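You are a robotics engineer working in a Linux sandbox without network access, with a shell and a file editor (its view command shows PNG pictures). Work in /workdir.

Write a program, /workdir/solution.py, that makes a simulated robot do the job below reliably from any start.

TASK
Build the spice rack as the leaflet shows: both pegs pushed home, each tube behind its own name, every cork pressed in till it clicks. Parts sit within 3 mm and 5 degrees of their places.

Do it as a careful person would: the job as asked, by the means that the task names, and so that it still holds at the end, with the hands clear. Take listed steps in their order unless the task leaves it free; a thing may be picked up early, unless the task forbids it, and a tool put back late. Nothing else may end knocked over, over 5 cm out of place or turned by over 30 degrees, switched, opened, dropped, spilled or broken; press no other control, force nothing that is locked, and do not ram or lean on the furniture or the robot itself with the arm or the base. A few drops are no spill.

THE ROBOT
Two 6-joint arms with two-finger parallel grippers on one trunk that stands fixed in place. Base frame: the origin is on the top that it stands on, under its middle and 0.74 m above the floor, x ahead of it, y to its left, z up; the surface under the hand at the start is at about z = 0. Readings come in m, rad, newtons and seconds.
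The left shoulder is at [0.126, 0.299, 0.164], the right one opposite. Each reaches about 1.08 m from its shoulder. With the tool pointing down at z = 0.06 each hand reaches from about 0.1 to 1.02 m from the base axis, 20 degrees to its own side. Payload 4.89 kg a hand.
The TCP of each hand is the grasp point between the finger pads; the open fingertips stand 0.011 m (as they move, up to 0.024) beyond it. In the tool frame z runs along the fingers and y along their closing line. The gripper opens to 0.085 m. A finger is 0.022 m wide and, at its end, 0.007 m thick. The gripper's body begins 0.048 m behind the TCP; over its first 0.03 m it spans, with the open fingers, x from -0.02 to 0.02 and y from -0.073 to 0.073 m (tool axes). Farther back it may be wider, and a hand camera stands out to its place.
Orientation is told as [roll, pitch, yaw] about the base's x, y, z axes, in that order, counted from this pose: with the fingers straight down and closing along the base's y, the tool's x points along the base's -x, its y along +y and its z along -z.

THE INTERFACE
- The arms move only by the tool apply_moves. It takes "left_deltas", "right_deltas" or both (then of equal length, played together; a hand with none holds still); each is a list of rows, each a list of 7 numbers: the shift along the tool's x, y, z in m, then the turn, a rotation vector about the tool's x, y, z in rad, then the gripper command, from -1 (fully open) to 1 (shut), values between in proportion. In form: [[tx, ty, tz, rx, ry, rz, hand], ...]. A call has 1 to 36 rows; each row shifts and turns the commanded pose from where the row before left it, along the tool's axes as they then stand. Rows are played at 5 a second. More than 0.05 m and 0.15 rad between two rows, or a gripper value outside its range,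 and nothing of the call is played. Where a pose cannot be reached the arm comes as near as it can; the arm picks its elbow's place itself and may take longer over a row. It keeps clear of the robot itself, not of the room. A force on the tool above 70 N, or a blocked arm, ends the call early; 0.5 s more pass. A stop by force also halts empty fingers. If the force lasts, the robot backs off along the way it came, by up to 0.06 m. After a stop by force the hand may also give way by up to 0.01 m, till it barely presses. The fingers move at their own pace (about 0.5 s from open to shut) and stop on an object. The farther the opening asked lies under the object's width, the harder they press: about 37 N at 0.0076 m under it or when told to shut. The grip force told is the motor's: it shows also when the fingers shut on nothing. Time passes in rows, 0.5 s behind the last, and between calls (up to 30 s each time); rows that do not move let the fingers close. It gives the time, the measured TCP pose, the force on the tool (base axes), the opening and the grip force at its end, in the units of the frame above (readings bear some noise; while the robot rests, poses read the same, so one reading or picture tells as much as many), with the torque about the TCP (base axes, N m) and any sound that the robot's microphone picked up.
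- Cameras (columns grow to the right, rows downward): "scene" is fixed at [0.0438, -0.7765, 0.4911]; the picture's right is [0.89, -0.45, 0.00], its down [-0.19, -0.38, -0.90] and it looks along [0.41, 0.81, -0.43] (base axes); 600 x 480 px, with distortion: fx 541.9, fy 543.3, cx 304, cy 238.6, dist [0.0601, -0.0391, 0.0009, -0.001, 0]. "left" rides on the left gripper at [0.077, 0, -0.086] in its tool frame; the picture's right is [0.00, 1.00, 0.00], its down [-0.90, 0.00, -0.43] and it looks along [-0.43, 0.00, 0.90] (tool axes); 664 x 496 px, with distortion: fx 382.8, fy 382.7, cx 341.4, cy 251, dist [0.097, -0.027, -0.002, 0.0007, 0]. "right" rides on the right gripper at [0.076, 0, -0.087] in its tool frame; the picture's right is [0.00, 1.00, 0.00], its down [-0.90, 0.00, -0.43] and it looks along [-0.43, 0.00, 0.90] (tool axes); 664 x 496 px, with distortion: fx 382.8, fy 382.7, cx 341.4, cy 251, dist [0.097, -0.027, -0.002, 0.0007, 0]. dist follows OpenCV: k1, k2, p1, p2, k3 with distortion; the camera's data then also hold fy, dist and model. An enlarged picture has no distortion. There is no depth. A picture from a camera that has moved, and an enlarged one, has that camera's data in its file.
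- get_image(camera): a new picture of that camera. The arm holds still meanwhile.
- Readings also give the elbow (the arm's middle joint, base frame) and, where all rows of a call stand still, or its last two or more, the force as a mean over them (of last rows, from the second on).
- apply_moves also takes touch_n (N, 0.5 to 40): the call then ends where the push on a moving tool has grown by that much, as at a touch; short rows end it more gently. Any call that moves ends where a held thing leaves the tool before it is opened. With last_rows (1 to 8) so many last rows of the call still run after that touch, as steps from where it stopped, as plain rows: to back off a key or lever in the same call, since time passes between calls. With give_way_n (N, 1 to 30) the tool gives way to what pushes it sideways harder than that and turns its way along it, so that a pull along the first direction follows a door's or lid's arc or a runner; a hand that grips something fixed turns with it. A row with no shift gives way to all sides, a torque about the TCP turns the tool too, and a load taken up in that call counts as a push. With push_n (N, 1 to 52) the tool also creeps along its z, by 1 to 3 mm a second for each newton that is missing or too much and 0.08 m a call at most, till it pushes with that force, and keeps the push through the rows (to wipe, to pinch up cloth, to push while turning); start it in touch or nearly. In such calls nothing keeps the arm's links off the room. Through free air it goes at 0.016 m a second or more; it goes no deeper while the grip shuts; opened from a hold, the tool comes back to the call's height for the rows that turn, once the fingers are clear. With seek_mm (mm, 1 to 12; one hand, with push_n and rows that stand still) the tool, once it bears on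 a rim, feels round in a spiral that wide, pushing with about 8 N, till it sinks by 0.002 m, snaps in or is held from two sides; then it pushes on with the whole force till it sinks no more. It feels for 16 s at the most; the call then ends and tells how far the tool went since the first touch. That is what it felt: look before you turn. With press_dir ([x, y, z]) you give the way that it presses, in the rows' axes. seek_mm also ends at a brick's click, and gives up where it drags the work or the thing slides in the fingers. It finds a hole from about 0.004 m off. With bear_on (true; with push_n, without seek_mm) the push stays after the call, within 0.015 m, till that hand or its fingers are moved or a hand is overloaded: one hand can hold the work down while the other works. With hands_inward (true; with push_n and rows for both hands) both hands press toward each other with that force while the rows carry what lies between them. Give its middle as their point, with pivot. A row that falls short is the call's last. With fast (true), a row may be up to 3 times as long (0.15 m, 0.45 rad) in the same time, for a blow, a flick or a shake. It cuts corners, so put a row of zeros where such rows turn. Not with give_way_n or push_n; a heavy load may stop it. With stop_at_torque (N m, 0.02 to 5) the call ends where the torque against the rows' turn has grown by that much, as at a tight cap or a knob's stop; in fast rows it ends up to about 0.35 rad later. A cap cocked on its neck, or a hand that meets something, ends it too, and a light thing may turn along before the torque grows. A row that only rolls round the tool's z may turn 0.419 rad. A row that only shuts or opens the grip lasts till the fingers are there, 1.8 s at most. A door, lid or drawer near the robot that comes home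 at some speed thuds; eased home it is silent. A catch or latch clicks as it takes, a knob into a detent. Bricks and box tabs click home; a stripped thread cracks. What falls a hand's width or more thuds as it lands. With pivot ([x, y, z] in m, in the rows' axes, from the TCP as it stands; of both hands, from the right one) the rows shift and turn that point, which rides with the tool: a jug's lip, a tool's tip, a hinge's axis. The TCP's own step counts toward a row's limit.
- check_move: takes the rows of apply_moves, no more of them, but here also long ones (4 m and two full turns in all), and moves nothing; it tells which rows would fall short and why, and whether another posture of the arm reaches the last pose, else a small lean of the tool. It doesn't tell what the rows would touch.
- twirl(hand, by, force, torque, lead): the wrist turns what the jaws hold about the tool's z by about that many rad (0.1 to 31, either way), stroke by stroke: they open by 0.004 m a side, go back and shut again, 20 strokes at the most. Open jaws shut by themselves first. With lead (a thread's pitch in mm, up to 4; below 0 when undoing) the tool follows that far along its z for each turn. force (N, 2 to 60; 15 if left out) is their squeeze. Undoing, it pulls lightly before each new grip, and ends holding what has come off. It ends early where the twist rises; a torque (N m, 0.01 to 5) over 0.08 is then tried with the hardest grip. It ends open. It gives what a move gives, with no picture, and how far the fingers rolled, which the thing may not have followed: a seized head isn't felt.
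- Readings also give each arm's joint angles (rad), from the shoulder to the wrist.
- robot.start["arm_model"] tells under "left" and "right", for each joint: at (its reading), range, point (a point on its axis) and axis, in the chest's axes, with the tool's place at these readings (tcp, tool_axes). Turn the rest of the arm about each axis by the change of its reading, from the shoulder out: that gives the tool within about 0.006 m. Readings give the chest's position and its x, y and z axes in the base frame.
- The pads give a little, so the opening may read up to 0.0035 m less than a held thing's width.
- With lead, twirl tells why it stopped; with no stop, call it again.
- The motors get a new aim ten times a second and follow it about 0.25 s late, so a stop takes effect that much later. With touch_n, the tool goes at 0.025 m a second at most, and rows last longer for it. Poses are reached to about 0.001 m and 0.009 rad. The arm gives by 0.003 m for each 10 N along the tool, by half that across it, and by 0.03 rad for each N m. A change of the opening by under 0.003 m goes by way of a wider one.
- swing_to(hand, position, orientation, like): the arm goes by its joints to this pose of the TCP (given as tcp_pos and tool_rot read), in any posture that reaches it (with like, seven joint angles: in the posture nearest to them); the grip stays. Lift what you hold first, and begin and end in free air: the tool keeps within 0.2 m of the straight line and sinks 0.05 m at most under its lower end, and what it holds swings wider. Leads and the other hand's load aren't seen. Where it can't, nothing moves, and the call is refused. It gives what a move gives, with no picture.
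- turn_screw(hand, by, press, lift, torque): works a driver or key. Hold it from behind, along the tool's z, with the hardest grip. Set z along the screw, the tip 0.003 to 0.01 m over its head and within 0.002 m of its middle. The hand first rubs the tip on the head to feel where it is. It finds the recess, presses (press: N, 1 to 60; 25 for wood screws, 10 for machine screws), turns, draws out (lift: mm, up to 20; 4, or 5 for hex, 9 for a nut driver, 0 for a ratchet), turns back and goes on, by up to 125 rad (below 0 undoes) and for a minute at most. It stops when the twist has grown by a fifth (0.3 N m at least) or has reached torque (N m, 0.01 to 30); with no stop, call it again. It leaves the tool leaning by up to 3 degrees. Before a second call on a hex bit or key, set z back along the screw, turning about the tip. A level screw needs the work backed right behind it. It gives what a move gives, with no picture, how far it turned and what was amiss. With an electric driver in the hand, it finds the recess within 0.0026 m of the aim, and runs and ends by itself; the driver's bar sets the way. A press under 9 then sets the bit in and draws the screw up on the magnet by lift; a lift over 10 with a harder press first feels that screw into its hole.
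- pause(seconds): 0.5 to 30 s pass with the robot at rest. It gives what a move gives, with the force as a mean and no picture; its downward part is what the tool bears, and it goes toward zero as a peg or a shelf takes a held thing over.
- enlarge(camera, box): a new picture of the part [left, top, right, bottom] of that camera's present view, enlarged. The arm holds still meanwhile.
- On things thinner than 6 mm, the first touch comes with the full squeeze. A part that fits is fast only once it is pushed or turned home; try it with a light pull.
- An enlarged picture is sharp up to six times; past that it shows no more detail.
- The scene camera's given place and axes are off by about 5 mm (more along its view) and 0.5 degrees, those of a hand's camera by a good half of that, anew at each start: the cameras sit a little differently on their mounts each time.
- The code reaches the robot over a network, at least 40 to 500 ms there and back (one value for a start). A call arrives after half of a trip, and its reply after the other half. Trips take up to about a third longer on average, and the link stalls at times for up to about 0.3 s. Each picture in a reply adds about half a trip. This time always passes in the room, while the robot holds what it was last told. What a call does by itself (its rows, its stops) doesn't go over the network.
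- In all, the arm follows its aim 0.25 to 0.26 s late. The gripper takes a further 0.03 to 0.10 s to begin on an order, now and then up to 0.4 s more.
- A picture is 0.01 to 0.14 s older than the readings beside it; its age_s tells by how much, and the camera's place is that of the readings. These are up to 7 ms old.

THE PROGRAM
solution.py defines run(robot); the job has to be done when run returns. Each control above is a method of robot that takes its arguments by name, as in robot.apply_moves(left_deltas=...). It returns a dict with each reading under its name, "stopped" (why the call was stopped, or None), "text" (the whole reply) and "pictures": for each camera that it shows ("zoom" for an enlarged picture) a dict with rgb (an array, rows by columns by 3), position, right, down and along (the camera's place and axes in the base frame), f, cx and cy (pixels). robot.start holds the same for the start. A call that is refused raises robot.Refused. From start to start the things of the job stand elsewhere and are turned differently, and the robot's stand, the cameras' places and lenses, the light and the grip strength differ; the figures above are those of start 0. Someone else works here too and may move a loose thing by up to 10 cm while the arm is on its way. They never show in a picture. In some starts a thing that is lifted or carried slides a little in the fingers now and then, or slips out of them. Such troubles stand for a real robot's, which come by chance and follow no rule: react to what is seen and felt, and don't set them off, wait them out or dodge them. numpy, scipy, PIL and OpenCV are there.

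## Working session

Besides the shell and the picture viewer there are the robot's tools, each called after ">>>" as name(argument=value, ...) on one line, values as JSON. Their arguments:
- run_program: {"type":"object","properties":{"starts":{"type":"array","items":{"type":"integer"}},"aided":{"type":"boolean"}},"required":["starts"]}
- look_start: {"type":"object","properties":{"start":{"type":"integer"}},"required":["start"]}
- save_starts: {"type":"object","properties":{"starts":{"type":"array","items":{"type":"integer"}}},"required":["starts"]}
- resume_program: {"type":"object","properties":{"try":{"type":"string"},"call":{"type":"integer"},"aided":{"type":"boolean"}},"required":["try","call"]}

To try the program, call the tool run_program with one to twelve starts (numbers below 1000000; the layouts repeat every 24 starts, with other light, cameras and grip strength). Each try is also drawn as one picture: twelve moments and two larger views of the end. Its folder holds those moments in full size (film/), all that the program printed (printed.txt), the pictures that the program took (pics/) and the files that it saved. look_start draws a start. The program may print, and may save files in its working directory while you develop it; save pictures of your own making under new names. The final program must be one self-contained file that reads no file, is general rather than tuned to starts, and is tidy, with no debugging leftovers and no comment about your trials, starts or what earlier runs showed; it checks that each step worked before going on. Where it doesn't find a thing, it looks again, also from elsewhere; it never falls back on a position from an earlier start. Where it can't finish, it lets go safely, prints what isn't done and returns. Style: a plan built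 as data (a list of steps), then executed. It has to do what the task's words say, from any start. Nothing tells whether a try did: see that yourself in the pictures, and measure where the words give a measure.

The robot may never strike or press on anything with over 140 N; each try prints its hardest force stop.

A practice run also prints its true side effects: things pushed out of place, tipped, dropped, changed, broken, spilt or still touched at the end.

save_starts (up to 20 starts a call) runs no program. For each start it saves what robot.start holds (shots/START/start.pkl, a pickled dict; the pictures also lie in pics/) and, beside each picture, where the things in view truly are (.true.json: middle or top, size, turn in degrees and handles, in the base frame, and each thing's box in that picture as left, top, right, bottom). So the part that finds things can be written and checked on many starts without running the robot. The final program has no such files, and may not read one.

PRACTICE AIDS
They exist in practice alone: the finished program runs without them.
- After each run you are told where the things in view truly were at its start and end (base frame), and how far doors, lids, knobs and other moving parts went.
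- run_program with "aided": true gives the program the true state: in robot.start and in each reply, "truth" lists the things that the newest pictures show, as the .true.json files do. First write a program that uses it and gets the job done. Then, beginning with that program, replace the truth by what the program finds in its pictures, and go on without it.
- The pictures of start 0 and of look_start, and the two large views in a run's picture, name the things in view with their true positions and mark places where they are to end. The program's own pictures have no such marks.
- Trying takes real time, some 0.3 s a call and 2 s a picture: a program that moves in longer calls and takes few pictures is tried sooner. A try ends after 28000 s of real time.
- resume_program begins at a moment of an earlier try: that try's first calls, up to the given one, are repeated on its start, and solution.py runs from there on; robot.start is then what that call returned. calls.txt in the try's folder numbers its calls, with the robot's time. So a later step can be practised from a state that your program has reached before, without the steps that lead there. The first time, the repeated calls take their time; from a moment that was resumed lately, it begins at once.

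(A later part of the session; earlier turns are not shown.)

>>> run_program(starts=[123,124,125,127,128,129,130,131,132,133])

```text
start 123: the program ran to its end; ended at 1583 s after 934 calls; force stops 0; side effects: rack cork4 on the floor; picture: runs/025_start123/film.png
truly, at the start (base frame, m): slate plinth middle [0.297, 0.102, 0.012], turned -90.0 degrees; oak upright middle [0.511, -0.177, 0.051], turned -29.0 degrees; walnut peg middle [0.473, 0.233, 0.008], turned 24.0 degrees; oak upright middle [0.114, -0.15, 0.051], turned -33.0 degrees; walnut peg middle [0.473, 0.079, 0.008], turned -86.0 degrees; oak rail middle [0.389, 0.111, 0.007], turned -89.0 degrees; red pepper tube middle [0.317, 0.431, 0.073], turned -106.0 degrees; oregano tube middle [0.38, 0.44, 0.073], turned -106.0 degrees; turmeric tube middle [0.332, 0.482, 0.073], turned -106.0 degrees; cajun tube middle [0.395, 0.492, 0.073], turned -106.0 degrees; garlic tube middle [0.347, 0.534, 0.073], turned -106.0 degrees; cayenne tube middle [0.302, 0.379, 0.073], turned -106.0 degrees; curry tube middle [0.365, 0.389, 0.073], turned -106.0 degrees; cork stopper middle [0.197, 0.103, 0.013], turned 99.0 degrees; cork stopper middle [0.284, -0.381, 0.013], turned 33.0 degrees; cork stopper middle [0.339, -0.253, 0.013], turned 14.0 degrees
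truly, at the end (base frame, m): slate plinth middle [0.297, 0.102, 0.012], turned -90.0 degrees; oak upright middle [0.306, -0.057, 0.061], turned -90.0 degrees; walnut peg middle [0.292, -0.056, 0.094], turned -90.0 degrees; oak upright middle [0.309, 0.259, 0.061], turned 90.0 degrees; walnut peg middle [0.294, 0.259, 0.094], turned -90.0 degrees; oak rail middle [0.307, 0.102, 0.083], turned -90.0 degrees; red pepper tube middle [0.308, 0.222, 0.079], turned -86.0 degrees; oregano tube middle [0.374, 0.302, 0.065], turned -99.0 degrees; turmeric tube middle [0.307, 0.142, 0.079], turned -90.0 degrees; cajun tube middle [0.307, 0.102, 0.079], turned -89.0 degrees; garlic tube middle [0.308, 0.061, 0.079], turned -85.0 degrees; cayenne tube middle [0.307, 0.022, 0.079], turned -91.0 degrees; curry tube middle [0.306, -0.019, 0.079], turned -92.0 degrees; cork stopper middle [0.308, 0.222, 0.145], turned 135.0 degrees; cork stopper middle [0.306, -0.019, 0.145], turned 45.0 degrees; cork stopper middle [0.309, 0.104, 0.157], turned -133.0 degrees
INJECT rail row 2/9 at [391. 110. 111.]
rail: the rail slipped out of the fingers
INJECT tube 2 row 11/21 at [367. 286. 320.]
tube 2: the tube slipped out of the fingers
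tube 2: it is not in its seat
tube 2: it is not in its seat
no part for tube 2 was found
FAILED tube 2
INJECT cork 4 row 5/17 at [ 350. -220.  159.]
cork 4: the cork slipped out of the fingers
cork 4: it does not go home, and is taken out again
cork 4: it does not go home, and is taken out again
cork 4: stopped 7 mm short of its seat
cork 4: it does not go home, and is taken out again
cork 4: it does not go home, and is taken out again
cork 4: stopped 8 mm short of its seat
cork 4: stopped 8 mm short of its seat
cork 4: it does not go home, and is taken out again
cork 4: it does not go home, and is taken out again
cork 4: it does not go home, and is taken out again
cork 4: it does not go home, and is taken out again
FAILED cork 4
INJECT cork 6 row 10/16 at [333. -94. 220.]
cork 6: the cork slipped out of the fingers
The rack is built.
real 3366s cpu 95s calls 934 pics 165

start 124: the program ran to its end; ended at 1839 s after 1013 calls; force stops 0; side effects: none; picture: runs/025_start124/film.png
truly, at the start (base frame, m): slate plinth middle [0.277, -0.021, 0.012], turned -86.0 degrees; oak upright middle [0.205, -0.332, 0.051], turned -12.0 degrees; walnut peg middle [0.471, 0.118, 0.008], turned -78.0 degrees; oak upright middle [0.524, -0.365, 0.051], turned 26.0 degrees; walnut peg middle [0.472, -0.06, 0.008], turned -105.0 degrees; oak rail middle [0.392, 0.017, 0.007], turned -89.0 degrees; red pepper tube middle [0.356, 0.3, 0.073], turned -60.0 degrees; oregano tube middle [0.392, 0.353, 0.073], turned -60.0 degrees; turmeric tube middle [0.328, 0.347, 0.073], turned -60.0 degrees; cajun tube middle [0.365, 0.399, 0.073], turned -60.0 degrees; garlic tube middle [0.301, 0.393, 0.073], turned -60.0 degrees; cayenne tube middle [0.383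, 0.254, 0.073], turned -60.0 degrees; curry tube middle [0.419, 0.306, 0.073], turned -60.0 degrees; cork stopper middle [0.448, -0.147, 0.013], turned 80.0 degrees; cork stopper middle [0.069, -0.058, 0.013], turned -125.0 degrees; cork stopper middle [0.284, -0.284, 0.013], turned -157.0 degrees
truly, at the end (base frame, m): slate plinth middle [0.277, -0.021, 0.012], turned -86.0 degrees; oak upright middle [0.277, 0.137, 0.061], turned 94.0 degrees; walnut peg middle [0.284, -0.18, 0.094], turned -86.0 degrees; oak upright middle [0.298, -0.179, 0.061], turned -86.0 degrees; walnut peg middle [0.262, 0.136, 0.094], turned -86.0 degrees; oak rail middle [0.288, -0.021, 0.083], turned -86.0 degrees; red pepper tube middle [0.278, 0.099, 0.079], turned -85.0 degrees; oregano tube middle [0.282, 0.058, 0.079], turned -86.0 degrees; turmeric tube middle [0.374, 0.101, 0.013], turned -163.0 degrees; cajun tube middle [0.287, -0.021, 0.079], turned -89.0 degrees; garlic tube middle [0.291, -0.06, 0.079], turned -86.0 degrees; cayenne tube middle [0.293, -0.1, 0.079], turned -86.0 degrees; curry tube middle [0.296, -0.141, 0.079], turned -95.0 degrees; cork stopper middle [0.278, 0.099, 0.145], turned 85.0 degrees; cork stopper middle [0.291, -0.06, 0.145], turned 146.0 degrees; cork stopper middle [0.293, -0.1, 0.145], turned 14.0 degrees
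INJECT upright 2 row 15/20 at [ 298. -179.  191.]
upright 2: the upright slipped out of the fingers
peg 1: stopped 35 mm short of its seat
peg 1: stopped 38 mm short of its seat
peg 2: stopped 26 mm short of its seat
INJECT tube 3 row 16/23 at [291.  29. 321.]
tube 3: the tube slipped out of the fingers
tube 3: the tube is not where it was
tube 3: it is not in its seat
tube 3: the tube is not where it was
tube 3: it is not in its seat
tube 3: the tube is not where it was
no part for tube 3 was found
FAILED tube 3
tube 7: stopped 10 mm short of its seat
tube 7: stopped 10 mm short of its seat
tube 7: stopped 5 mm short of its seat
tube 7: it does not go in
INJECT cork 1 row 7/12 at [350.  76. 197.]
cork 1: the cork slipped out of the fingers
INJECT cork 4 row 13/18 at [286. -21. 260.]
cork 4: the cork slipped out of the fingers
cork 4: the cork lies another way than it seemed
cork 4: stopped 28 mm short of its seat
cork 4: stopped 27 mm short of its seat
cork 4: stopped 27 mm short of its seat
cork 4: it does not go in
cork 7: tube 7 is not seen in its place
cork 7: no clear way for the left arm
cork 7: no clear way for the left arm
cork 7: no clear way for the left arm
cork 7: no clear way for the left arm
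cork 7: no clear way for the left arm
cork 7: no clear way for the left arm
cork 7: no clear way for the left arm
cork 7: no clear way for the left arm
FAILED cork 7
The rack is built.
real 3971s cpu 280s calls 1013 pics 199

start 125: the program ran to its end; ended at 1340 s after 744 calls; force stops 0; side effects: none; picture: runs/025_start125/film.png
truly, at the start (base frame, m): slate plinth middle [0.296, 0.1, 0.012], turned -90.0 degrees; oak upright middle [0.379, -0.097, 0.051], turned 90.0 degrees; walnut peg middle [0.472, 0.202, 0.008], turned -62.0 degrees; oak upright middle [0.524, -0.274, 0.051], turned -55.0 degrees; walnut peg middle [0.471, -0.012, 0.008], turned 21.0 degrees; oak rail middle [0.386, 0.095, 0.007], turned -87.0 degrees; red pepper tube middle [0.316, 0.433, 0.073], turned -67.0 degrees; oregano tube middle [0.359, 0.481, 0.073], turned -67.0 degrees; turmeric tube middle [0.295, 0.483, 0.073], turned -67.0 degrees; cajun tube middle [0.338, 0.53, 0.073], turned -67.0 degrees; garlic tube middle [0.274, 0.533, 0.073], turned -67.0 degrees; cayenne tube middle [0.336, 0.383, 0.073], turned -67.0 degrees; curry tube middle [0.379, 0.431, 0.073], turned -67.0 degrees; cork stopper middle [0.218, 0.077, 0.013], turned 39.0 degrees; cork stopper middle [0.457, -0.351, 0.013], turned -55.0 degrees; cork stopper middle [0.34, -0.181, 0.013], turned -58.0 degrees
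truly, at the end (base frame, m): slate plinth middle [0.297, 0.1, 0.012], turned -90.0 degrees; oak upright middle [0.307, 0.258, 0.061], turned 90.0 degrees; walnut peg middle [0.293, -0.058, 0.094], turned -180.0 degrees; oak upright middle [0.307, -0.058, 0.061], turned -90.0 degrees; walnut peg middle [0.293, 0.258, 0.094], turned -90.0 degrees; oak rail middle [0.307, 0.1, 0.083], turned -90.0 degrees; red pepper tube middle [0.306, 0.22, 0.079], turned -90.0 degrees; oregano tube middle [0.306, 0.179, 0.079], turned -90.0 degrees; turmeric tube middle [0.306, 0.139, 0.079], turned -89.0 degrees; cajun tube middle [0.307, 0.099, 0.079], turned -91.0 degrees; garlic tube middle [0.307, 0.059, 0.079], turned -91.0 degrees; cayenne tube middle [0.308, 0.02, 0.079], turned -89.0 degrees; curry tube middle [0.307, -0.021, 0.079], turned -89.0 degrees; cork stopper middle [0.307, 0.099, 0.145], turned 68.0 degrees; cork stopper middle [0.306, 0.179, 0.145], turned 20.0 degrees; cork stopper middle [0.308, 0.02, 0.145], turned -51.0 degrees
INJECT peg 1 row 8/12 at [316. 248. 177.]
peg 1: the peg slipped out of the fingers
peg 2: the peg could not be gripped where it lay, and was drawn out
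peg 2: upright 2 is not seen in its place
peg 2: stopped 36 mm short of its seat
peg 2: stopped 24 mm short of its seat
peg 2: upright 2 is not seen in its place
peg 2: the peg is not where it was
INJECT tube 4 row 2/26 at [338. 530. 218.]
tube 4: the tube slipped out of the fingers
INJECT cork 1 row 2/18 at [ 342. -182.  127.]
cork 1: the cork slipped out of the fingers
INJECT cork 5 row 9/15 at [296.  58. 251.]
cork 5: the cork slipped out of the fingers
cork 5: no room to grip the cork that way
cork 6: the cork lies another way than it seemed
cork 6: the fingers met something on their way to the cork
cork 6: no room to grip the cork that way
cork 6: the fingers did not shut on the cork
cork 6: no room to grip the cork that way
cork 7: the cork could not be gripped where it lay, and was drawn out
The rack is built.
real 2855s cpu 112s calls 744 pics 123

start 127: the program ran to its end; ended at 1406 s after 831 calls; force stops 1, the hardest at 70 N; side effects: none; picture: runs/025_start127/film.png
truly, at the start (base frame, m): slate plinth middle [0.265, 0.114, 0.012], turned -91.0 degrees; oak upright middle [0.308, -0.229, 0.051], turned -18.0 degrees; walnut peg middle [0.463, 0.1, 0.008], turned -31.0 degrees; oak upright middle [0.176, -0.222, 0.051], turned 25.0 degrees; walnut peg middle [0.473, 0.011, 0.008], turned 62.0 degrees; oak rail middle [0.38, 0.092, 0.007], turned -83.0 degrees; red pepper tube middle [0.32, 0.404, 0.073], turned -101.0 degrees; oregano tube middle [0.382, 0.42, 0.073], turned -101.0 degrees; turmeric tube middle [0.33, 0.457, 0.073], turned -101.0 degrees; cajun tube middle [0.392, 0.473, 0.073], turned -101.0 degrees; garlic tube middle [0.34, 0.51, 0.073], turned -101.0 degrees; cayenne tube middle [0.309,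 0.351, 0.073], turned -101.0 degrees; curry tube middle [0.371, 0.367, 0.073], turned -101.0 degrees; cork stopper middle [0.254, -0.171, 0.013], turned 154.0 degrees; cork stopper middle [0.152, 0.081, 0.013], turned -81.0 degrees; cork stopper middle [0.53, -0.265, 0.013], turned 9.0 degrees
truly, at the end (base frame, m): slate plinth middle [0.265, 0.114, 0.012], turned -91.0 degrees; oak upright middle [0.273, -0.044, 0.061], turned 89.0 degrees; walnut peg middle [0.263, 0.272, 0.094], turned -90.0 degrees; oak upright middle [0.278, 0.272, 0.061], turned 89.0 degrees; walnut peg middle [0.258, -0.044, 0.094], turned -91.0 degrees; oak rail middle [0.276, 0.114, 0.083], turned -91.0 degrees; red pepper tube middle [0.276, 0.234, 0.079], turned -91.0 degrees; oregano tube middle [0.276, 0.193, 0.079], turned -95.0 degrees; turmeric tube middle [0.276, 0.155, 0.079], turned -87.0 degrees; cajun tube middle [0.275, 0.114, 0.079], turned -91.0 degrees; garlic tube middle [0.275, 0.075, 0.079], turned -91.0 degrees; cayenne tube middle [0.274, 0.034, 0.079], turned -90.0 degrees; curry tube middle [0.274, -0.006, 0.079], turned -91.0 degrees; cork stopper middle [0.274, 0.034, 0.145], turned -38.0 degrees; cork stopper middle [0.275, 0.114, 0.145], turned -82.0 degrees; cork stopper middle [0.276, 0.234, 0.145], turned 68.0 degrees
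peg 1: stopped 38 mm short of its seat
peg 1: stopped 29 mm short of its seat
peg 1: stopped 31 mm short of its seat
peg 1: it does not go in
INJECT peg 2 row 4/14 at [ 296. -241.  140.]
peg 2: the peg slipped out of the fingers
INJECT tube 2 row 18/21 at [276. 193. 257.]
tube 2: the tube slipped out of the fingers
INJECT cork 1 row 7/18 at [308. -71. 189.]
cork 1: the cork slipped out of the fingers
INJECT cork 6 row 13/25 at [217.  -3. 211.]
cork 6: the cork slipped out of the fingers
cork 6: stopped 15 mm short of its seat
cork 6: stopped 15 mm short of its seat
cork 6: no room to put the cork in that way
cork 6: tube 6 is not seen in its place
cork 6: no room to grip the cork that way
cork 6: the cork lies another way than it seemed
The rack is built.
real 3139s cpu 89s calls 831 pics 146

start 128: the program ran to its end; ended at 1174 s after 731 calls; force stops 1, the hardest at 70 N; side effects: none; picture: runs/025_start128/film.png
truly, at the start (base frame, m): slate plinth middle [0.291, 0.1, 0.012], turned -88.0 degrees; oak upright middle [0.208, -0.166, 0.051], turned 120.0 degrees; walnut peg middle [0.473, 0.218, 0.008], turned -102.0 degrees; oak upright middle [0.357, -0.143, 0.051], turned -7.0 degrees; walnut peg middle [0.482, 0.037, 0.008], turned 105.0 degrees; oak rail middle [0.401, 0.081, 0.007], turned -90.0 degrees; red pepper tube middle [0.349, 0.383, 0.073], turned -72.0 degrees; oregano tube middle [0.396, 0.427, 0.073], turned -72.0 degrees; turmeric tube middle [0.332, 0.434, 0.073], turned -72.0 degrees; cajun tube middle [0.378, 0.478, 0.073], turned -72.0 degrees; garlic tube middle [0.315, 0.485, 0.073], turned -72.0 degrees; cayenne tube middle [0.366, 0.332, 0.073], turned -72.0 degrees; curry tube middle [0.413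, 0.375, 0.073], turned -72.0 degrees; cork stopper middle [0.177, 0.142, 0.013], turned -179.0 degrees; cork stopper middle [0.129, 0.034, 0.013], turned 58.0 degrees; cork stopper middle [0.517, -0.243, 0.013], turned 2.0 degrees
truly, at the end (base frame, m): slate plinth middle [0.291, 0.1, 0.012], turned -88.0 degrees; oak upright middle [0.297, 0.259, 0.061], turned 92.0 degrees; walnut peg middle [0.282, 0.258, 0.094], turned -87.0 degrees; oak upright middle [0.307, -0.057, 0.061], turned -88.0 degrees; walnut peg middle [0.292, -0.058, 0.094], turned -88.0 degrees; oak rail middle [0.302, 0.1, 0.083], turned -88.0 degrees; red pepper tube middle [0.298, 0.221, 0.079], turned -89.0 degrees; oregano tube middle [0.299, 0.18, 0.079], turned -88.0 degrees; turmeric tube middle [0.301, 0.14, 0.079], turned -87.0 degrees; cajun tube middle [0.302, 0.101, 0.079], turned -88.0 degrees; garlic tube middle [0.302, 0.061, 0.079], turned -90.0 degrees; cayenne tube middle [0.304, 0.021, 0.079], turned -88.0 degrees; curry tube middle [0.305, -0.02, 0.079], turned -88.0 degrees; cork stopper middle [0.305, -0.02, 0.145], turned 129.0 degrees; cork stopper middle [0.302, 0.061, 0.145], turned -47.0 degrees; cork stopper middle [0.301, 0.14, 0.145], turned 49.0 degrees
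INJECT upright 1 row 2/24 at [ 358. -142.  140.]
upright 1: the upright slipped out of the fingers
upright 2: stopped 12 mm short of its seat
INJECT tube 3 row 18/22 at [301. 141. 282.]
tube 3: the tube slipped out of the fingers
cork 2: the fingers did not shut on the cork
INJECT cork 4 row 7/15 at [253. 123. 211.]
cork 4: the cork slipped out of the fingers
cork 5: the cork slipped out of the fingers
cork 5: the fingers did not shut on the cork
cork 5: the fingers did not shut on the cork
cork 5: stopped 12 mm short of its seat
cork 5: stopped 12 mm short of its seat
cork 5: stopped 9 mm short of its seat
cork 5: it does not go in
cork 6: stopped 12 mm short of its seat
cork 6: stopped 12 mm short of its seat
cork 6: stopped 12 mm short of its seat
cork 6: it does not go in
INJECT cork 7 row 7/16 at [222. -71. 199.]
cork 7: the cork slipped out of the fingers
The rack is built.
real 2582s cpu 80s calls 731 pics 120

start 129: the program ran to its end; ended at 1231 s after 762 calls; force stops 0; side effects: none; picture: runs/025_start129/film.png
truly, at the start (base frame, m): slate plinth middle [0.213, 0.059, 0.012], turned -94.0 degrees; oak upright middle [0.13, -0.299, 0.051], turned -40.0 degrees; walnut peg middle [0.487, 0.169, 0.008], turned -54.0 degrees; oak upright middle [0.214, -0.28, 0.051], turned -79.0 degrees; walnut peg middle [0.484, -0.022, 0.008], turned -135.0 degrees; oak rail middle [0.402, 0.091, 0.007], turned -89.0 degrees; red pepper tube middle [0.293, 0.392, 0.073], turned -96.0 degrees; oregano tube middle [0.353, 0.412, 0.073], turned -96.0 degrees; turmeric tube middle [0.299, 0.445, 0.073], turned -96.0 degrees; cajun tube middle [0.359, 0.466, 0.073], turned -96.0 degrees; garlic tube middle [0.305, 0.499, 0.073], turned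 -96.0 degrees; cayenne tube middle [0.287, 0.338, 0.073], turned -96.0 degrees; curry tube middle [0.347, 0.358, 0.073], turned -96.0 degrees; cork stopper middle [0.314, -0.127, 0.013], turned 78.0 degrees; cork stopper middle [0.31, -0.008, 0.013], turned 115.0 degrees; cork stopper middle [0.176, -0.231, 0.013], turned 10.0 degrees
truly, at the end (base frame, m): slate plinth middle [0.213, 0.059, 0.012], turned -94.0 degrees; oak upright middle [0.211, -0.099, 0.061], turned 86.0 degrees; walnut peg middle [0.197, -0.098, 0.094], turned -94.0 degrees; oak upright middle [0.236, 0.216, 0.061], turned -94.0 degrees; walnut peg middle [0.221, 0.217, 0.094], turned -94.0 degrees; oak rail middle [0.223, 0.059, 0.083], turned -94.0 degrees; red pepper tube middle [0.232, 0.179, 0.079], turned -95.0 degrees; oregano tube middle [0.229, 0.139, 0.079], turned -99.0 degrees; turmeric tube middle [0.226, 0.098, 0.079], turned -94.0 degrees; cajun tube middle [0.451, 0.409, 0.013], turned -94.0 degrees; garlic tube middle [0.221, 0.019, 0.079], turned -96.0 degrees; cayenne tube middle [0.216, -0.022, 0.079], turned -95.0 degrees; curry tube middle [0.213, -0.061, 0.079], turned -101.0 degrees; cork stopper middle [0.229, 0.139, 0.145], turned 101.0 degrees; cork stopper middle [0.455, 0.027, 0.013], turned -38.0 degrees; cork stopper middle [0.216, -0.022, 0.145], turned 19.0 degrees
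INJECT rail row 2/11 at [402.  92. 111.]
rail: the rail slipped out of the fingers
peg 1: stopped 33 mm short of its seat
peg 1: stopped 33 mm short of its seat
peg 1: stopped 33 mm short of its seat
peg 1: it does not go in
INJECT tube 4 row 9/26 at [379. 392. 322.]
tube 4: the tube slipped out of the fingers
tube 4: it is not in its seat
tube 4: it is not in its seat
tube 4: it is not in its seat
no part for tube 4 was found
FAILED tube 4
cork 2: the fingers did not shut on the cork
INJECT cork 5 row 7/14 at [244.  17. 230.]
cork 5: the cork slipped out of the fingers
The rack is built.
real 2652s cpu 93s calls 762 pics 153

start 130: the program ran to its end; ended at 959 s after 570 calls; force stops 0; side effects: none; picture: runs/025_start130/film.png
truly, at the start (base frame, m): slate plinth middle [0.29, 0.015, 0.012], turned -89.0 degrees; oak upright middle [0.199, -0.094, 0.051], turned 4.0 degrees; walnut peg middle [0.477, 0.138, 0.008], turned -62.0 degrees; oak upright middle [0.339, -0.214, 0.051], turned -43.0 degrees; walnut peg middle [0.491, -0.075, 0.008], turned -103.0 degrees; oak rail middle [0.405, 0.002, 0.007], turned -89.0 degrees; red pepper tube middle [0.398, 0.298, 0.073], turned -101.0 degrees; oregano tube middle [0.46, 0.314, 0.073], turned -101.0 degrees; turmeric tube middle [0.407, 0.351, 0.073], turned -101.0 degrees; cajun tube middle [0.469, 0.367, 0.073], turned -101.0 degrees; garlic tube middle [0.417, 0.404, 0.073], turned -101.0 degrees; cayenne tube middle [0.388, 0.245, 0.073], turned -101.0 degrees; curry tube middle [0.45, 0.26, 0.073], turned -101.0 degrees; cork stopper middle [0.147, -0.321, 0.013], turned -11.0 degrees; cork stopper middle [0.505, -0.249, 0.013], turned 33.0 degrees; cork stopper middle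 [0.396, -0.398, 0.013], turned -17.0 degrees
truly, at the end (base frame, m): slate plinth middle [0.29, 0.015, 0.012], turned -89.0 degrees; oak upright middle [0.297, 0.173, 0.061], turned 91.0 degrees; walnut peg middle [0.283, 0.173, 0.094], turned -89.0 degrees; oak upright middle [0.304, -0.143, 0.061], turned -89.0 degrees; walnut peg middle [0.29, -0.143, 0.094], turned -89.0 degrees; oak rail middle [0.301, 0.015, 0.083], turned -89.0 degrees; red pepper tube middle [0.298, 0.135, 0.079], turned -89.0 degrees; oregano tube middle [0.299, 0.095, 0.079], turned -89.0 degrees; turmeric tube middle [0.301, 0.055, 0.079], turned -89.0 degrees; cajun tube middle [0.301, 0.016, 0.079], turned -89.0 degrees; garlic tube middle [0.302, -0.025, 0.079], turned -88.0 degrees; cayenne tube middle [0.303, -0.065, 0.079], turned -89.0 degrees; curry tube middle [0.302, -0.105, 0.079], turned -88.0 degrees; cork stopper middle [0.303, -0.065, 0.145], turned 20.0 degrees; cork stopper middle [0.301, 0.055, 0.145], turned 18.0 degrees; cork stopper middle [0.302, -0.025, 0.145], turned 104.0 degrees
upright 2: stopped 12 mm short of its seat
INJECT peg 2 row 2/13 at [470. -71. 126.]
peg 2: the peg slipped out of the fingers
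INJECT tube 7 row 20/22 at [ 304. -104.  245.]
tube 7: the tube slipped out of the fingers
INJECT cork 2 row 12/20 at [323.  20. 257.]
cork 2: the cork slipped out of the fingers
INJECT cork 5 row 5/17 at [ 405. -358.  151.]
cork 5: the cork slipped out of the fingers
cork 7: the cork could not be gripped where it lay, and was drawn out
The rack is built.
real 2051s cpu 69s calls 570 pics 97

start 131: the program ran to its end; ended at 1066 s after 598 calls; force stops 0; side effects: none; picture: runs/025_start131/film.png
truly, at the start (base frame, m): slate plinth middle [0.284, -0.003, 0.012], turned -95.0 degrees; oak upright middle [0.457, -0.19, 0.051], turned -139.0 degrees; walnut peg middle [0.479, 0.11, 0.008], turned -98.0 degrees; oak upright middle [0.645, -0.312, 0.051], turned -155.0 degrees; walnut peg middle [0.479, -0.048, 0.008], turned -34.0 degrees; oak rail middle [0.391, 0.006, 0.007], turned -89.0 degrees; red pepper tube middle [0.397, 0.282, 0.073], turned -76.0 degrees; oregano tube middle [0.447, 0.322, 0.073], turned -76.0 degrees; turmeric tube middle [0.384, 0.335, 0.073], turned -76.0 degrees; cajun tube middle [0.434, 0.375, 0.073], turned -76.0 degrees; garlic tube middle [0.371, 0.387, 0.073], turned -76.0 degrees; cayenne tube middle [0.41, 0.23, 0.073], turned -76.0 degrees; curry tube middle [0.46, 0.27, 0.073], turned -76.0 degrees; cork stopper middle [0.181, -0.108, 0.013], turned 61.0 degrees; cork stopper middle [0.217, -0.388, 0.013], turned 85.0 degrees; cork stopper middle [0.308, -0.309, 0.013], turned 64.0 degrees
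truly, at the end (base frame, m): slate plinth middle [0.284, -0.003, 0.012], turned -95.0 degrees; oak upright middle [0.308, 0.154, 0.061], turned -95.0 degrees; walnut peg middle [0.267, -0.16, 0.094], turned -95.0 degrees; oak upright middle [0.282, -0.161, 0.061], turned -95.0 degrees; walnut peg middle [0.294, 0.155, 0.094], turned -94.0 degrees; oak rail middle [0.295, -0.004, 0.083], turned -95.0 degrees; red pepper tube middle [0.304, 0.116, 0.079], turned -94.0 degrees; oregano tube middle [0.302, 0.076, 0.079], turned -94.0 degrees; turmeric tube middle [0.298, 0.036, 0.079], turned -95.0 degrees; cajun tube middle [0.294, -0.004, 0.079], turned 176.0 degrees; garlic tube middle [0.292, -0.044, 0.079], turned -95.0 degrees; cayenne tube middle [0.287, -0.083, 0.079], turned -95.0 degrees; curry tube middle [0.285, -0.124, 0.079], turned -95.0 degrees; cork stopper middle [0.302, 0.076, 0.145], turned 86.0 degrees; cork stopper middle [0.285, -0.124, 0.145], turned 119.0 degrees; cork stopper middle [0.294, -0.004, 0.145], turned 74.0 degrees
upright 1: stopped 11 mm short of its seat
upright 1: stopped 12 mm short of its seat
upright 2: stopped 12 mm short of its seat
INJECT rail row 4/10 at [392.   7. 140.]
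rail: the rail slipped out of the fingers
INJECT tube 4 row 15/24 at [352.  59. 322.]
tube 4: the tube slipped out of the fingers
cork 1: the fingers did not shut on the cork
INJECT cork 3 row 9/19 at [ 316. -108.  232.]
cork 3: the cork slipped out of the fingers
INJECT cork 5 row 15/17 at [292. -44. 221.]
cork 5: the cork slipped out of the fingers
cork 5: the cork lies another way than it seemed
The rack is built.
real 2306s cpu 68s calls 598 pics 99

start 132: the program ran to its end; ended at 1626 s after 928 calls; force stops 0; side effects: none; picture: runs/025_start132/film.png
truly, at the start (base frame, m): slate plinth middle [0.291, 0.0, 0.012], turned -92.0 degrees; oak upright middle [0.255, -0.235, 0.051], turned -1.0 degrees; walnut peg middle [0.453, 0.014, 0.008], turned 34.0 degrees; oak upright middle [0.448, -0.165, 0.051], turned -133.0 degrees; walnut peg middle [0.402, -0.108, 0.008], turned 114.0 degrees; oak rail middle [0.129, 0.124, 0.007], turned -80.0 degrees; red pepper tube middle [0.372, 0.282, 0.073], turned -74.0 degrees; oregano tube middle [0.42, 0.324, 0.073], turned -74.0 degrees; turmeric tube middle [0.357, 0.334, 0.073], turned -74.0 degrees; cajun tube middle [0.406, 0.376, 0.073], turned -74.0 degrees; garlic tube middle [0.343, 0.386, 0.073], turned -74.0 degrees; curry tube middle [0.435, 0.272, 0.073], turned -74.0 degrees; cork stopper middle [0.222, -0.328, 0.013], turned -83.0 degrees; cork stopper middle [0.553, -0.342, 0.013], turned -176.0 degrees; cork stopper middle [0.33, -0.391, 0.013], turned -13.0 degrees; cork stopper middle [0.316, -0.469, 0.013], turned -49.0 degrees
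truly, at the end (base frame, m): slate plinth middle [0.291, 0.0, 0.012], turned -92.0 degrees; oak upright middle [0.297, -0.158, 0.061], turned 88.0 degrees; walnut peg middle [0.282, -0.158, 0.094], turned 178.0 degrees; oak upright middle [0.307, 0.158, 0.061], turned -92.0 degrees; walnut peg middle [0.292, 0.158, 0.094], turned -92.0 degrees; oak rail middle [0.301, 0.0, 0.083], turned -92.0 degrees; red pepper tube middle [0.304, 0.119, 0.079], turned -92.0 degrees; oregano tube middle [0.304, 0.08, 0.079], turned -92.0 degrees; turmeric tube middle [0.302, 0.04, 0.079], turned -92.0 degrees; cajun tube middle [0.3, 0.0, 0.079], turned -96.0 degrees; garlic tube middle [0.52, -0.096, 0.012], turned 170.0 degrees; cayenne tube middle [0.299, -0.08, 0.079], turned -91.0 degrees; curry tube middle [0.298, -0.12, 0.079], turned -92.0 degrees; cork stopper middle [0.222, -0.328, 0.013], turned -83.0 degrees; cork stopper middle [0.304, 0.08, 0.145], turned -122.0 degrees; cork stopper middle [0.299, -0.08, 0.145], turned 54.0 degrees
INJECT peg 2 row 7/20 at [450. -20. 152.]
peg 2: the peg slipped out of the fingers
INJECT tube 5 row 19/24 at [299. -42. 307.]
tube 5: the tube slipped out of the fingers
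tube 5: it is not in its seat
tube 5: it is not in its seat
tube 5: it is not in its seat
tube 5: it is not in its seat
tube 5: it is not in its seat
tube 5: it is not in its seat
tube 5: it is not in its seat
tube 5: it is not in its seat
FAILED tube 5
cork 1: the fingers met something on their way to the cork
cork 1: the fingers met something on their way to the cork
cork 1: the fingers met something on their way to the cork
cork 1: the fingers met something on their way to the cork
cork 1: the fingers met something on their way to the cork
cork 1: the fingers met something on their way to the cork
cork 1: the fingers met something on their way to the cork
cork 1: the fingers met something on their way to the cork
cork 1: the fingers met something on their way to the cork
FAILED cork 1
cork 3: the fingers met something on their way to the cork
cork 3: the fingers met something on their way to the cork
cork 3: the fingers met something on their way to the cork
cork 3: the fingers met something on their way to the cork
cork 3: the fingers met something on their way to the cork
cork 3: the fingers met something on their way to the cork
cork 3: the fingers met something on their way to the cork
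cork 3: the fingers met something on their way to the cork
cork 3: the fingers met something on their way to the cork
FAILED cork 3
cork 4: the fingers met something on their way to the cork
cork 4: the fingers met something on their way to the cork
INJECT cork 6 row 8/16 at [ 356. -263.  185.]
cork 6: the cork slipped out of the fingers
The rack is built.
real 3248s cpu 144s calls 928 pics 211

start 133: the program ran to its end; ended at 2027 s after 1293 calls; force stops 0; side effects: none; picture: runs/025_start133/film.png
truly, at the start (base frame, m): slate plinth middle [0.159, 0.132, 0.012], turned -176.0 degrees; oak upright middle [0.355, -0.179, 0.051], turned -97.0 degrees; walnut peg middle [0.473, -0.02, 0.008], turned -132.0 degrees; oak upright middle [0.218, -0.101, 0.051], turned 73.0 degrees; walnut peg middle [0.488, -0.141, 0.008], turned 87.0 degrees; oak rail middle [0.399, 0.05, 0.007], turned -90.0 degrees; red pepper tube middle [0.347, 0.373, 0.073], turned -111.0 degrees; oregano tube middle [0.411, 0.377, 0.073], turned -111.0 degrees; turmeric tube middle [0.366, 0.423, 0.073], turned -111.0 degrees; cajun tube middle [0.43, 0.428, 0.073], turned -111.0 degrees; garlic tube middle [0.385, 0.474, 0.073], turned -111.0 degrees; cayenne tube middle [0.328, 0.322, 0.073], turned -111.0 degrees; curry tube middle [0.392, 0.327, 0.073], turned -111.0 degrees; cork stopper middle [0.319, -0.031, 0.013], turned -120.0 degrees; cork stopper middle [0.279, -0.2, 0.013], turned -75.0 degrees; cork stopper middle [0.219, 0.025, 0.013], turned -62.0 degrees
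truly, at the end (base frame, m): slate plinth middle [0.159, 0.132, 0.012], turned -176.0 degrees; oak upright middle [0.001, 0.111, 0.061], turned -176.0 degrees; walnut peg middle [0.316, 0.146, 0.094], turned -177.0 degrees; oak upright middle [0.317, 0.131, 0.061], turned 4.0 degrees; walnut peg middle [-0.001, 0.14, 0.094], turned 94.0 degrees; oak rail middle [0.159, 0.121, 0.083], turned 4.0 degrees; red pepper tube middle [0.28, 0.129, 0.079], turned -177.0 degrees; oregano tube middle [0.239, 0.127, 0.079], turned -178.0 degrees; turmeric tube middle [0.199, 0.123, 0.079], turned -176.0 degrees; cajun tube middle [0.159, 0.122, 0.079], turned -175.0 degrees; garlic tube middle [0.119, 0.119, 0.079], turned -174.0 degrees; cayenne tube middle [0.079, 0.116, 0.079], turned -175.0 degrees; curry tube middle [0.04, 0.114, 0.079], turned -180.0 degrees; cork stopper middle [0.28, 0.129, 0.145], turned -103.0 degrees; cork stopper middle [0.119, 0.119, 0.145], turned -14.0 degrees; cork stopper middle [0.196, 0.118, 0.157], turned -29.0 degrees
 the peg home
peg 2: no room to push the peg home
peg 2: no room to push the peg home
peg 2: no room to push the peg home
peg 2: no room to push the peg home
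peg 2: no room to push the peg home
peg 2: no room to push the peg home
FAILED peg 2
INJECT tube 2 row 20/24 at [238. 125. 282.]
tube 2: the tube slipped out of the fingers
INJECT cork 3 row 11/14 at [197. 123. 231.]
cork 3: the cork slipped out of the fingers
cork 3: stopped 36 mm short of its seat
cork 3: stopped 36 mm short of its seat
cork 3: stopped 35 mm short of its seat
cork 3: it does not go in
cork 3: stopped 36 mm short of its seat
cork 3: stopped 36 mm short of its seat
cork 3: stopped 36 mm short of its seat
cork 3: it does not go in
cork 3: stopped 34 mm short of its seat
cork 3: stopped 35 mm short of its seat
cork 3: stopped 35 mm short of its seat
cork 3: it does not go in
cork 3: stopped 34 mm short of its seat
cork 3: stopped 34 mm short of its seat
cork 3: stopped 35 mm short of its seat
cork 3: it does not go in
cork 3: stopped 36 mm short of its seat
cork 3: stopped 36 mm short of its seat
cork 3: stopped 36 mm short of its seat
cork 3: it does not go in
cork 3: the cork lies another way than it seemed
cork 3: stopped 36 mm short of its seat
cork 3: stopped 36 mm short of its seat
cork 3: stopped 36 mm short of its seat
cork 3: it does not go in
cork 3: stopped 35 mm short of its seat
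cork 3: stopped 35 mm short of its seat
cork 3: stopped 35 mm short of its seat
cork 3: it does not go in
FAILED cork 3
INJECT cork 4 row 17/21 at [185.  94. 239.]
cork 4: the cork slipped out of the fingers
cork 4: stopped 7 mm short of its seat
cork 4: stopped 7 mm short of its seat
cork 4: it does not go home, and is taken out again
cork 4: stopped 7 mm short of its seat
cork 4: stopped 7 mm short of its seat
cork 4: it does not go home, and is taken out again
cork 4: it does not go home, and is taken out again
cork 4: stopped 7 mm short of its seat
cork 4: it does not go home, and is taken out again
cork 4: it does not go home, and is taken out again
cork 4: stopped 7 mm short of its seat
cork 4: stopped 8 mm short of its seat
cork 4: stopped 8 mm short of its seat
cork 4: it does not go in
cork 4: it does not go home, and is taken out again
cork 4: stopped 7 mm short of its seat
cork 4: it does not go home, and is taken out again
FAILED cork 4
cork 7: the right arm would meet the robot's body
cork 7: no room to put the cork in that way
The rack is built.
real 4527s cpu 112s calls 1293 pics 198
```

```bash
cd /workdir && grep -n "F=\[" runs/025_start127/log.txt runs/025_start128/log.txt | grep -i "70\|over\|above" | grep -v "as much as was asked" | grep stopped | cut -c1-250; for s in 127 128; do n=$(grep -n "stopped" runs/025_start$s/log.txt | grep -v "as much as was\|!!\|held thing" | head -1 | cut -d: -f1); echo "## $s line $n"; sed -n "$((n-14)),$((n+3))p" runs/025_start$s/log.txt | cut -c1-190; done
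```

```text
runs/025_start127/log.txt:702:   call 668 t=1122 left travel F=[ 0.7 -0.1 -1.1] gap=0.0262 the left forearm leant on something, up to 70 N hardest press of base, trunk or arm so far: 59 N stopped in row 19 (left hand): the arm was blocked (forearm on
runs/025_start127/log.txt:703:   call 670 t=1126 left travel F=[-0.8 -0.7 -0.4] gap=0.0262 hardest press of base, trunk or arm so far: 59 N stopped in row 19 (left hand): the force on the tool passed its limit at 70 N (the readings are from after the
runs/025_start128/log.txt:431:   call 505 t=848 right pick F=[-1.7 -1.2  5. ] gap=0.0186 stopped in row 1 (right hand): the force on the tool passed its limit at 70 N (the readings are from after the
## 127 line 702
   fit measure_hold cork v[119] s=0.10 d=[ -6.7  -0.4  -2.7   0.  133.4   0. ]
   HOLD cork v119 [-0.   0.1  0.   0.9  2.9  0.8]
   short None
   fit measure_hold cork v[120] s=0.54 d=[ 3.6 -1.1  0.   0.4  7.5  0.4]
   fit measure_hold cork v[120] s=0.53 d=[ 1.5 -1.2  2.1  0.4  7.2  0.4]
   fit measure_hold cork v[120] s=0.54 d=[ 0.6 -1.   0.8  0.  71.2 -0. ]
   fit measure_hold cork v[120] s=0.42 d=[-5.1 -1.9 -2.1 -0.4  5.4 -0.4]
   fit measure_hold cork v[120] s=0.31 d=[ -3.9   0.2  -2.3   0.  133.1  -0. ]
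   fit measure_hold cork v[120] s=0.13 d=[ 0.9 -1.2  2.1  0.6 -1.3  0.6]
   fit measure_hold cork v[120] s=0.10 d=[ -7.6   0.1  -2.2   0.  175.3  -0. ]
   fit measure_hold cork v[120] s=0.13 d=[-5.7 -1.2 -2.4  0.  -1.7  0. ]
   fit measure_hold cork v[120] s=0.10 d=[-5.8 -1.1 -3.2  0.  52.4 -0. ]
   HOLD cork v120 [ 3.6 -1.1  0.   0.4  7.5  0.4]
   short None
   call 668 t=1122 left travel F=[ 0.7 -0.1 -1.1] gap=0.0262 the left forearm leant on something, up to 70 N hardest press of base, trunk or arm so far: 59 N stopped in row 19 (left hand): t
   call 670 t=1126 left travel F=[-0.8 -0.7 -0.4] gap=0.0262 hardest press of base, trunk or arm so far: 59 N stopped in row 19 (left hand): the force on the tool passed its limit at 70 N (t
   call 672 t=1131 left travel F=[-0.2 -1.2  0. ] gap=0.0262 hardest press of base, trunk or arm so far: 59 N
   fit measure_hold cork v[121] s=0.62 d=[ 1.2 -0.2 -0.   0.2  6.6  0.2]
## 128 line 431
pick cork  at [124.2 -87.7  12.5] left cost 0.4 lean 0 call 476
   fit measure_part cork v[82] s=0.78 d=[ 0.3 -3.   0.   0.   0.   0. ]
   call 479 t=814 left pick F=[-0.1  0.9  0.2] gap=0.0419
   call 481 t=817 left pick F=[ 0.   0.8 -0.6] gap=0.0262
   call 483 t=819 left travel F=[ 0.2  0.  -0.1] gap=0.0 stopped in row 7 (left hand): the held thing left the tool; the commanded pose is now the measured one
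!! cork 5: the cork slipped out of the fingers
   fit take_stock block v[83, 84, 85] s=0.88 d=[ 0.6  1.8  0.1 -1.2  0.   4.6]
   fit take_stock cork v[83, 84, 85] s=0.77 d=[ 1.9 -0.5  0.5  0.   0.   0. ]
   fit follow_rack rail v[83, 84, 85] s=0.69 d=[ 2.8  0.4  0.7 -1.1  0.   4.3]
stock {'plinth': 1, 'leaflet': 1, 'rail': 1, 'block': 1, 'holder': 1, 'tube': 7, 'upright': 2, 'peg': 2, 'cork': 7} [  20. -496.] [740. 690.]
pick cork  at [120.5 -93.2  12.5] right cost 0.3 lean 0 call 498
   fit measure_part cork v[86] s=0.76 d=[ 5.5 -0.9  0.   0.   0.   0. ]
   fit measure_part cork v[87] s=0.77 d=[-0.6 -0.3  0.   0.   0.   0. ]
   call 504 t=848 right pick F=[-0.6  0.3 -0.6] gap=0.0427
   call 505 t=848 right pick F=[-1.7 -1.2  5. ] gap=0.0186 stopped in row 1 (right hand): the force on the tool passed its limit at 70 N (the readings are from after the
!! cork 5: the fingers did not shut on the cork
   fit take_stock block v[88, 89, 90] s=0.89 d=[ 0.3  0.1  0.1 -0.4 -0.   1.7]
   fit take_stock cork v[88, 89, 90] s=0.80 d=[1.  2.  0.2 0.  0.  0. ]
```

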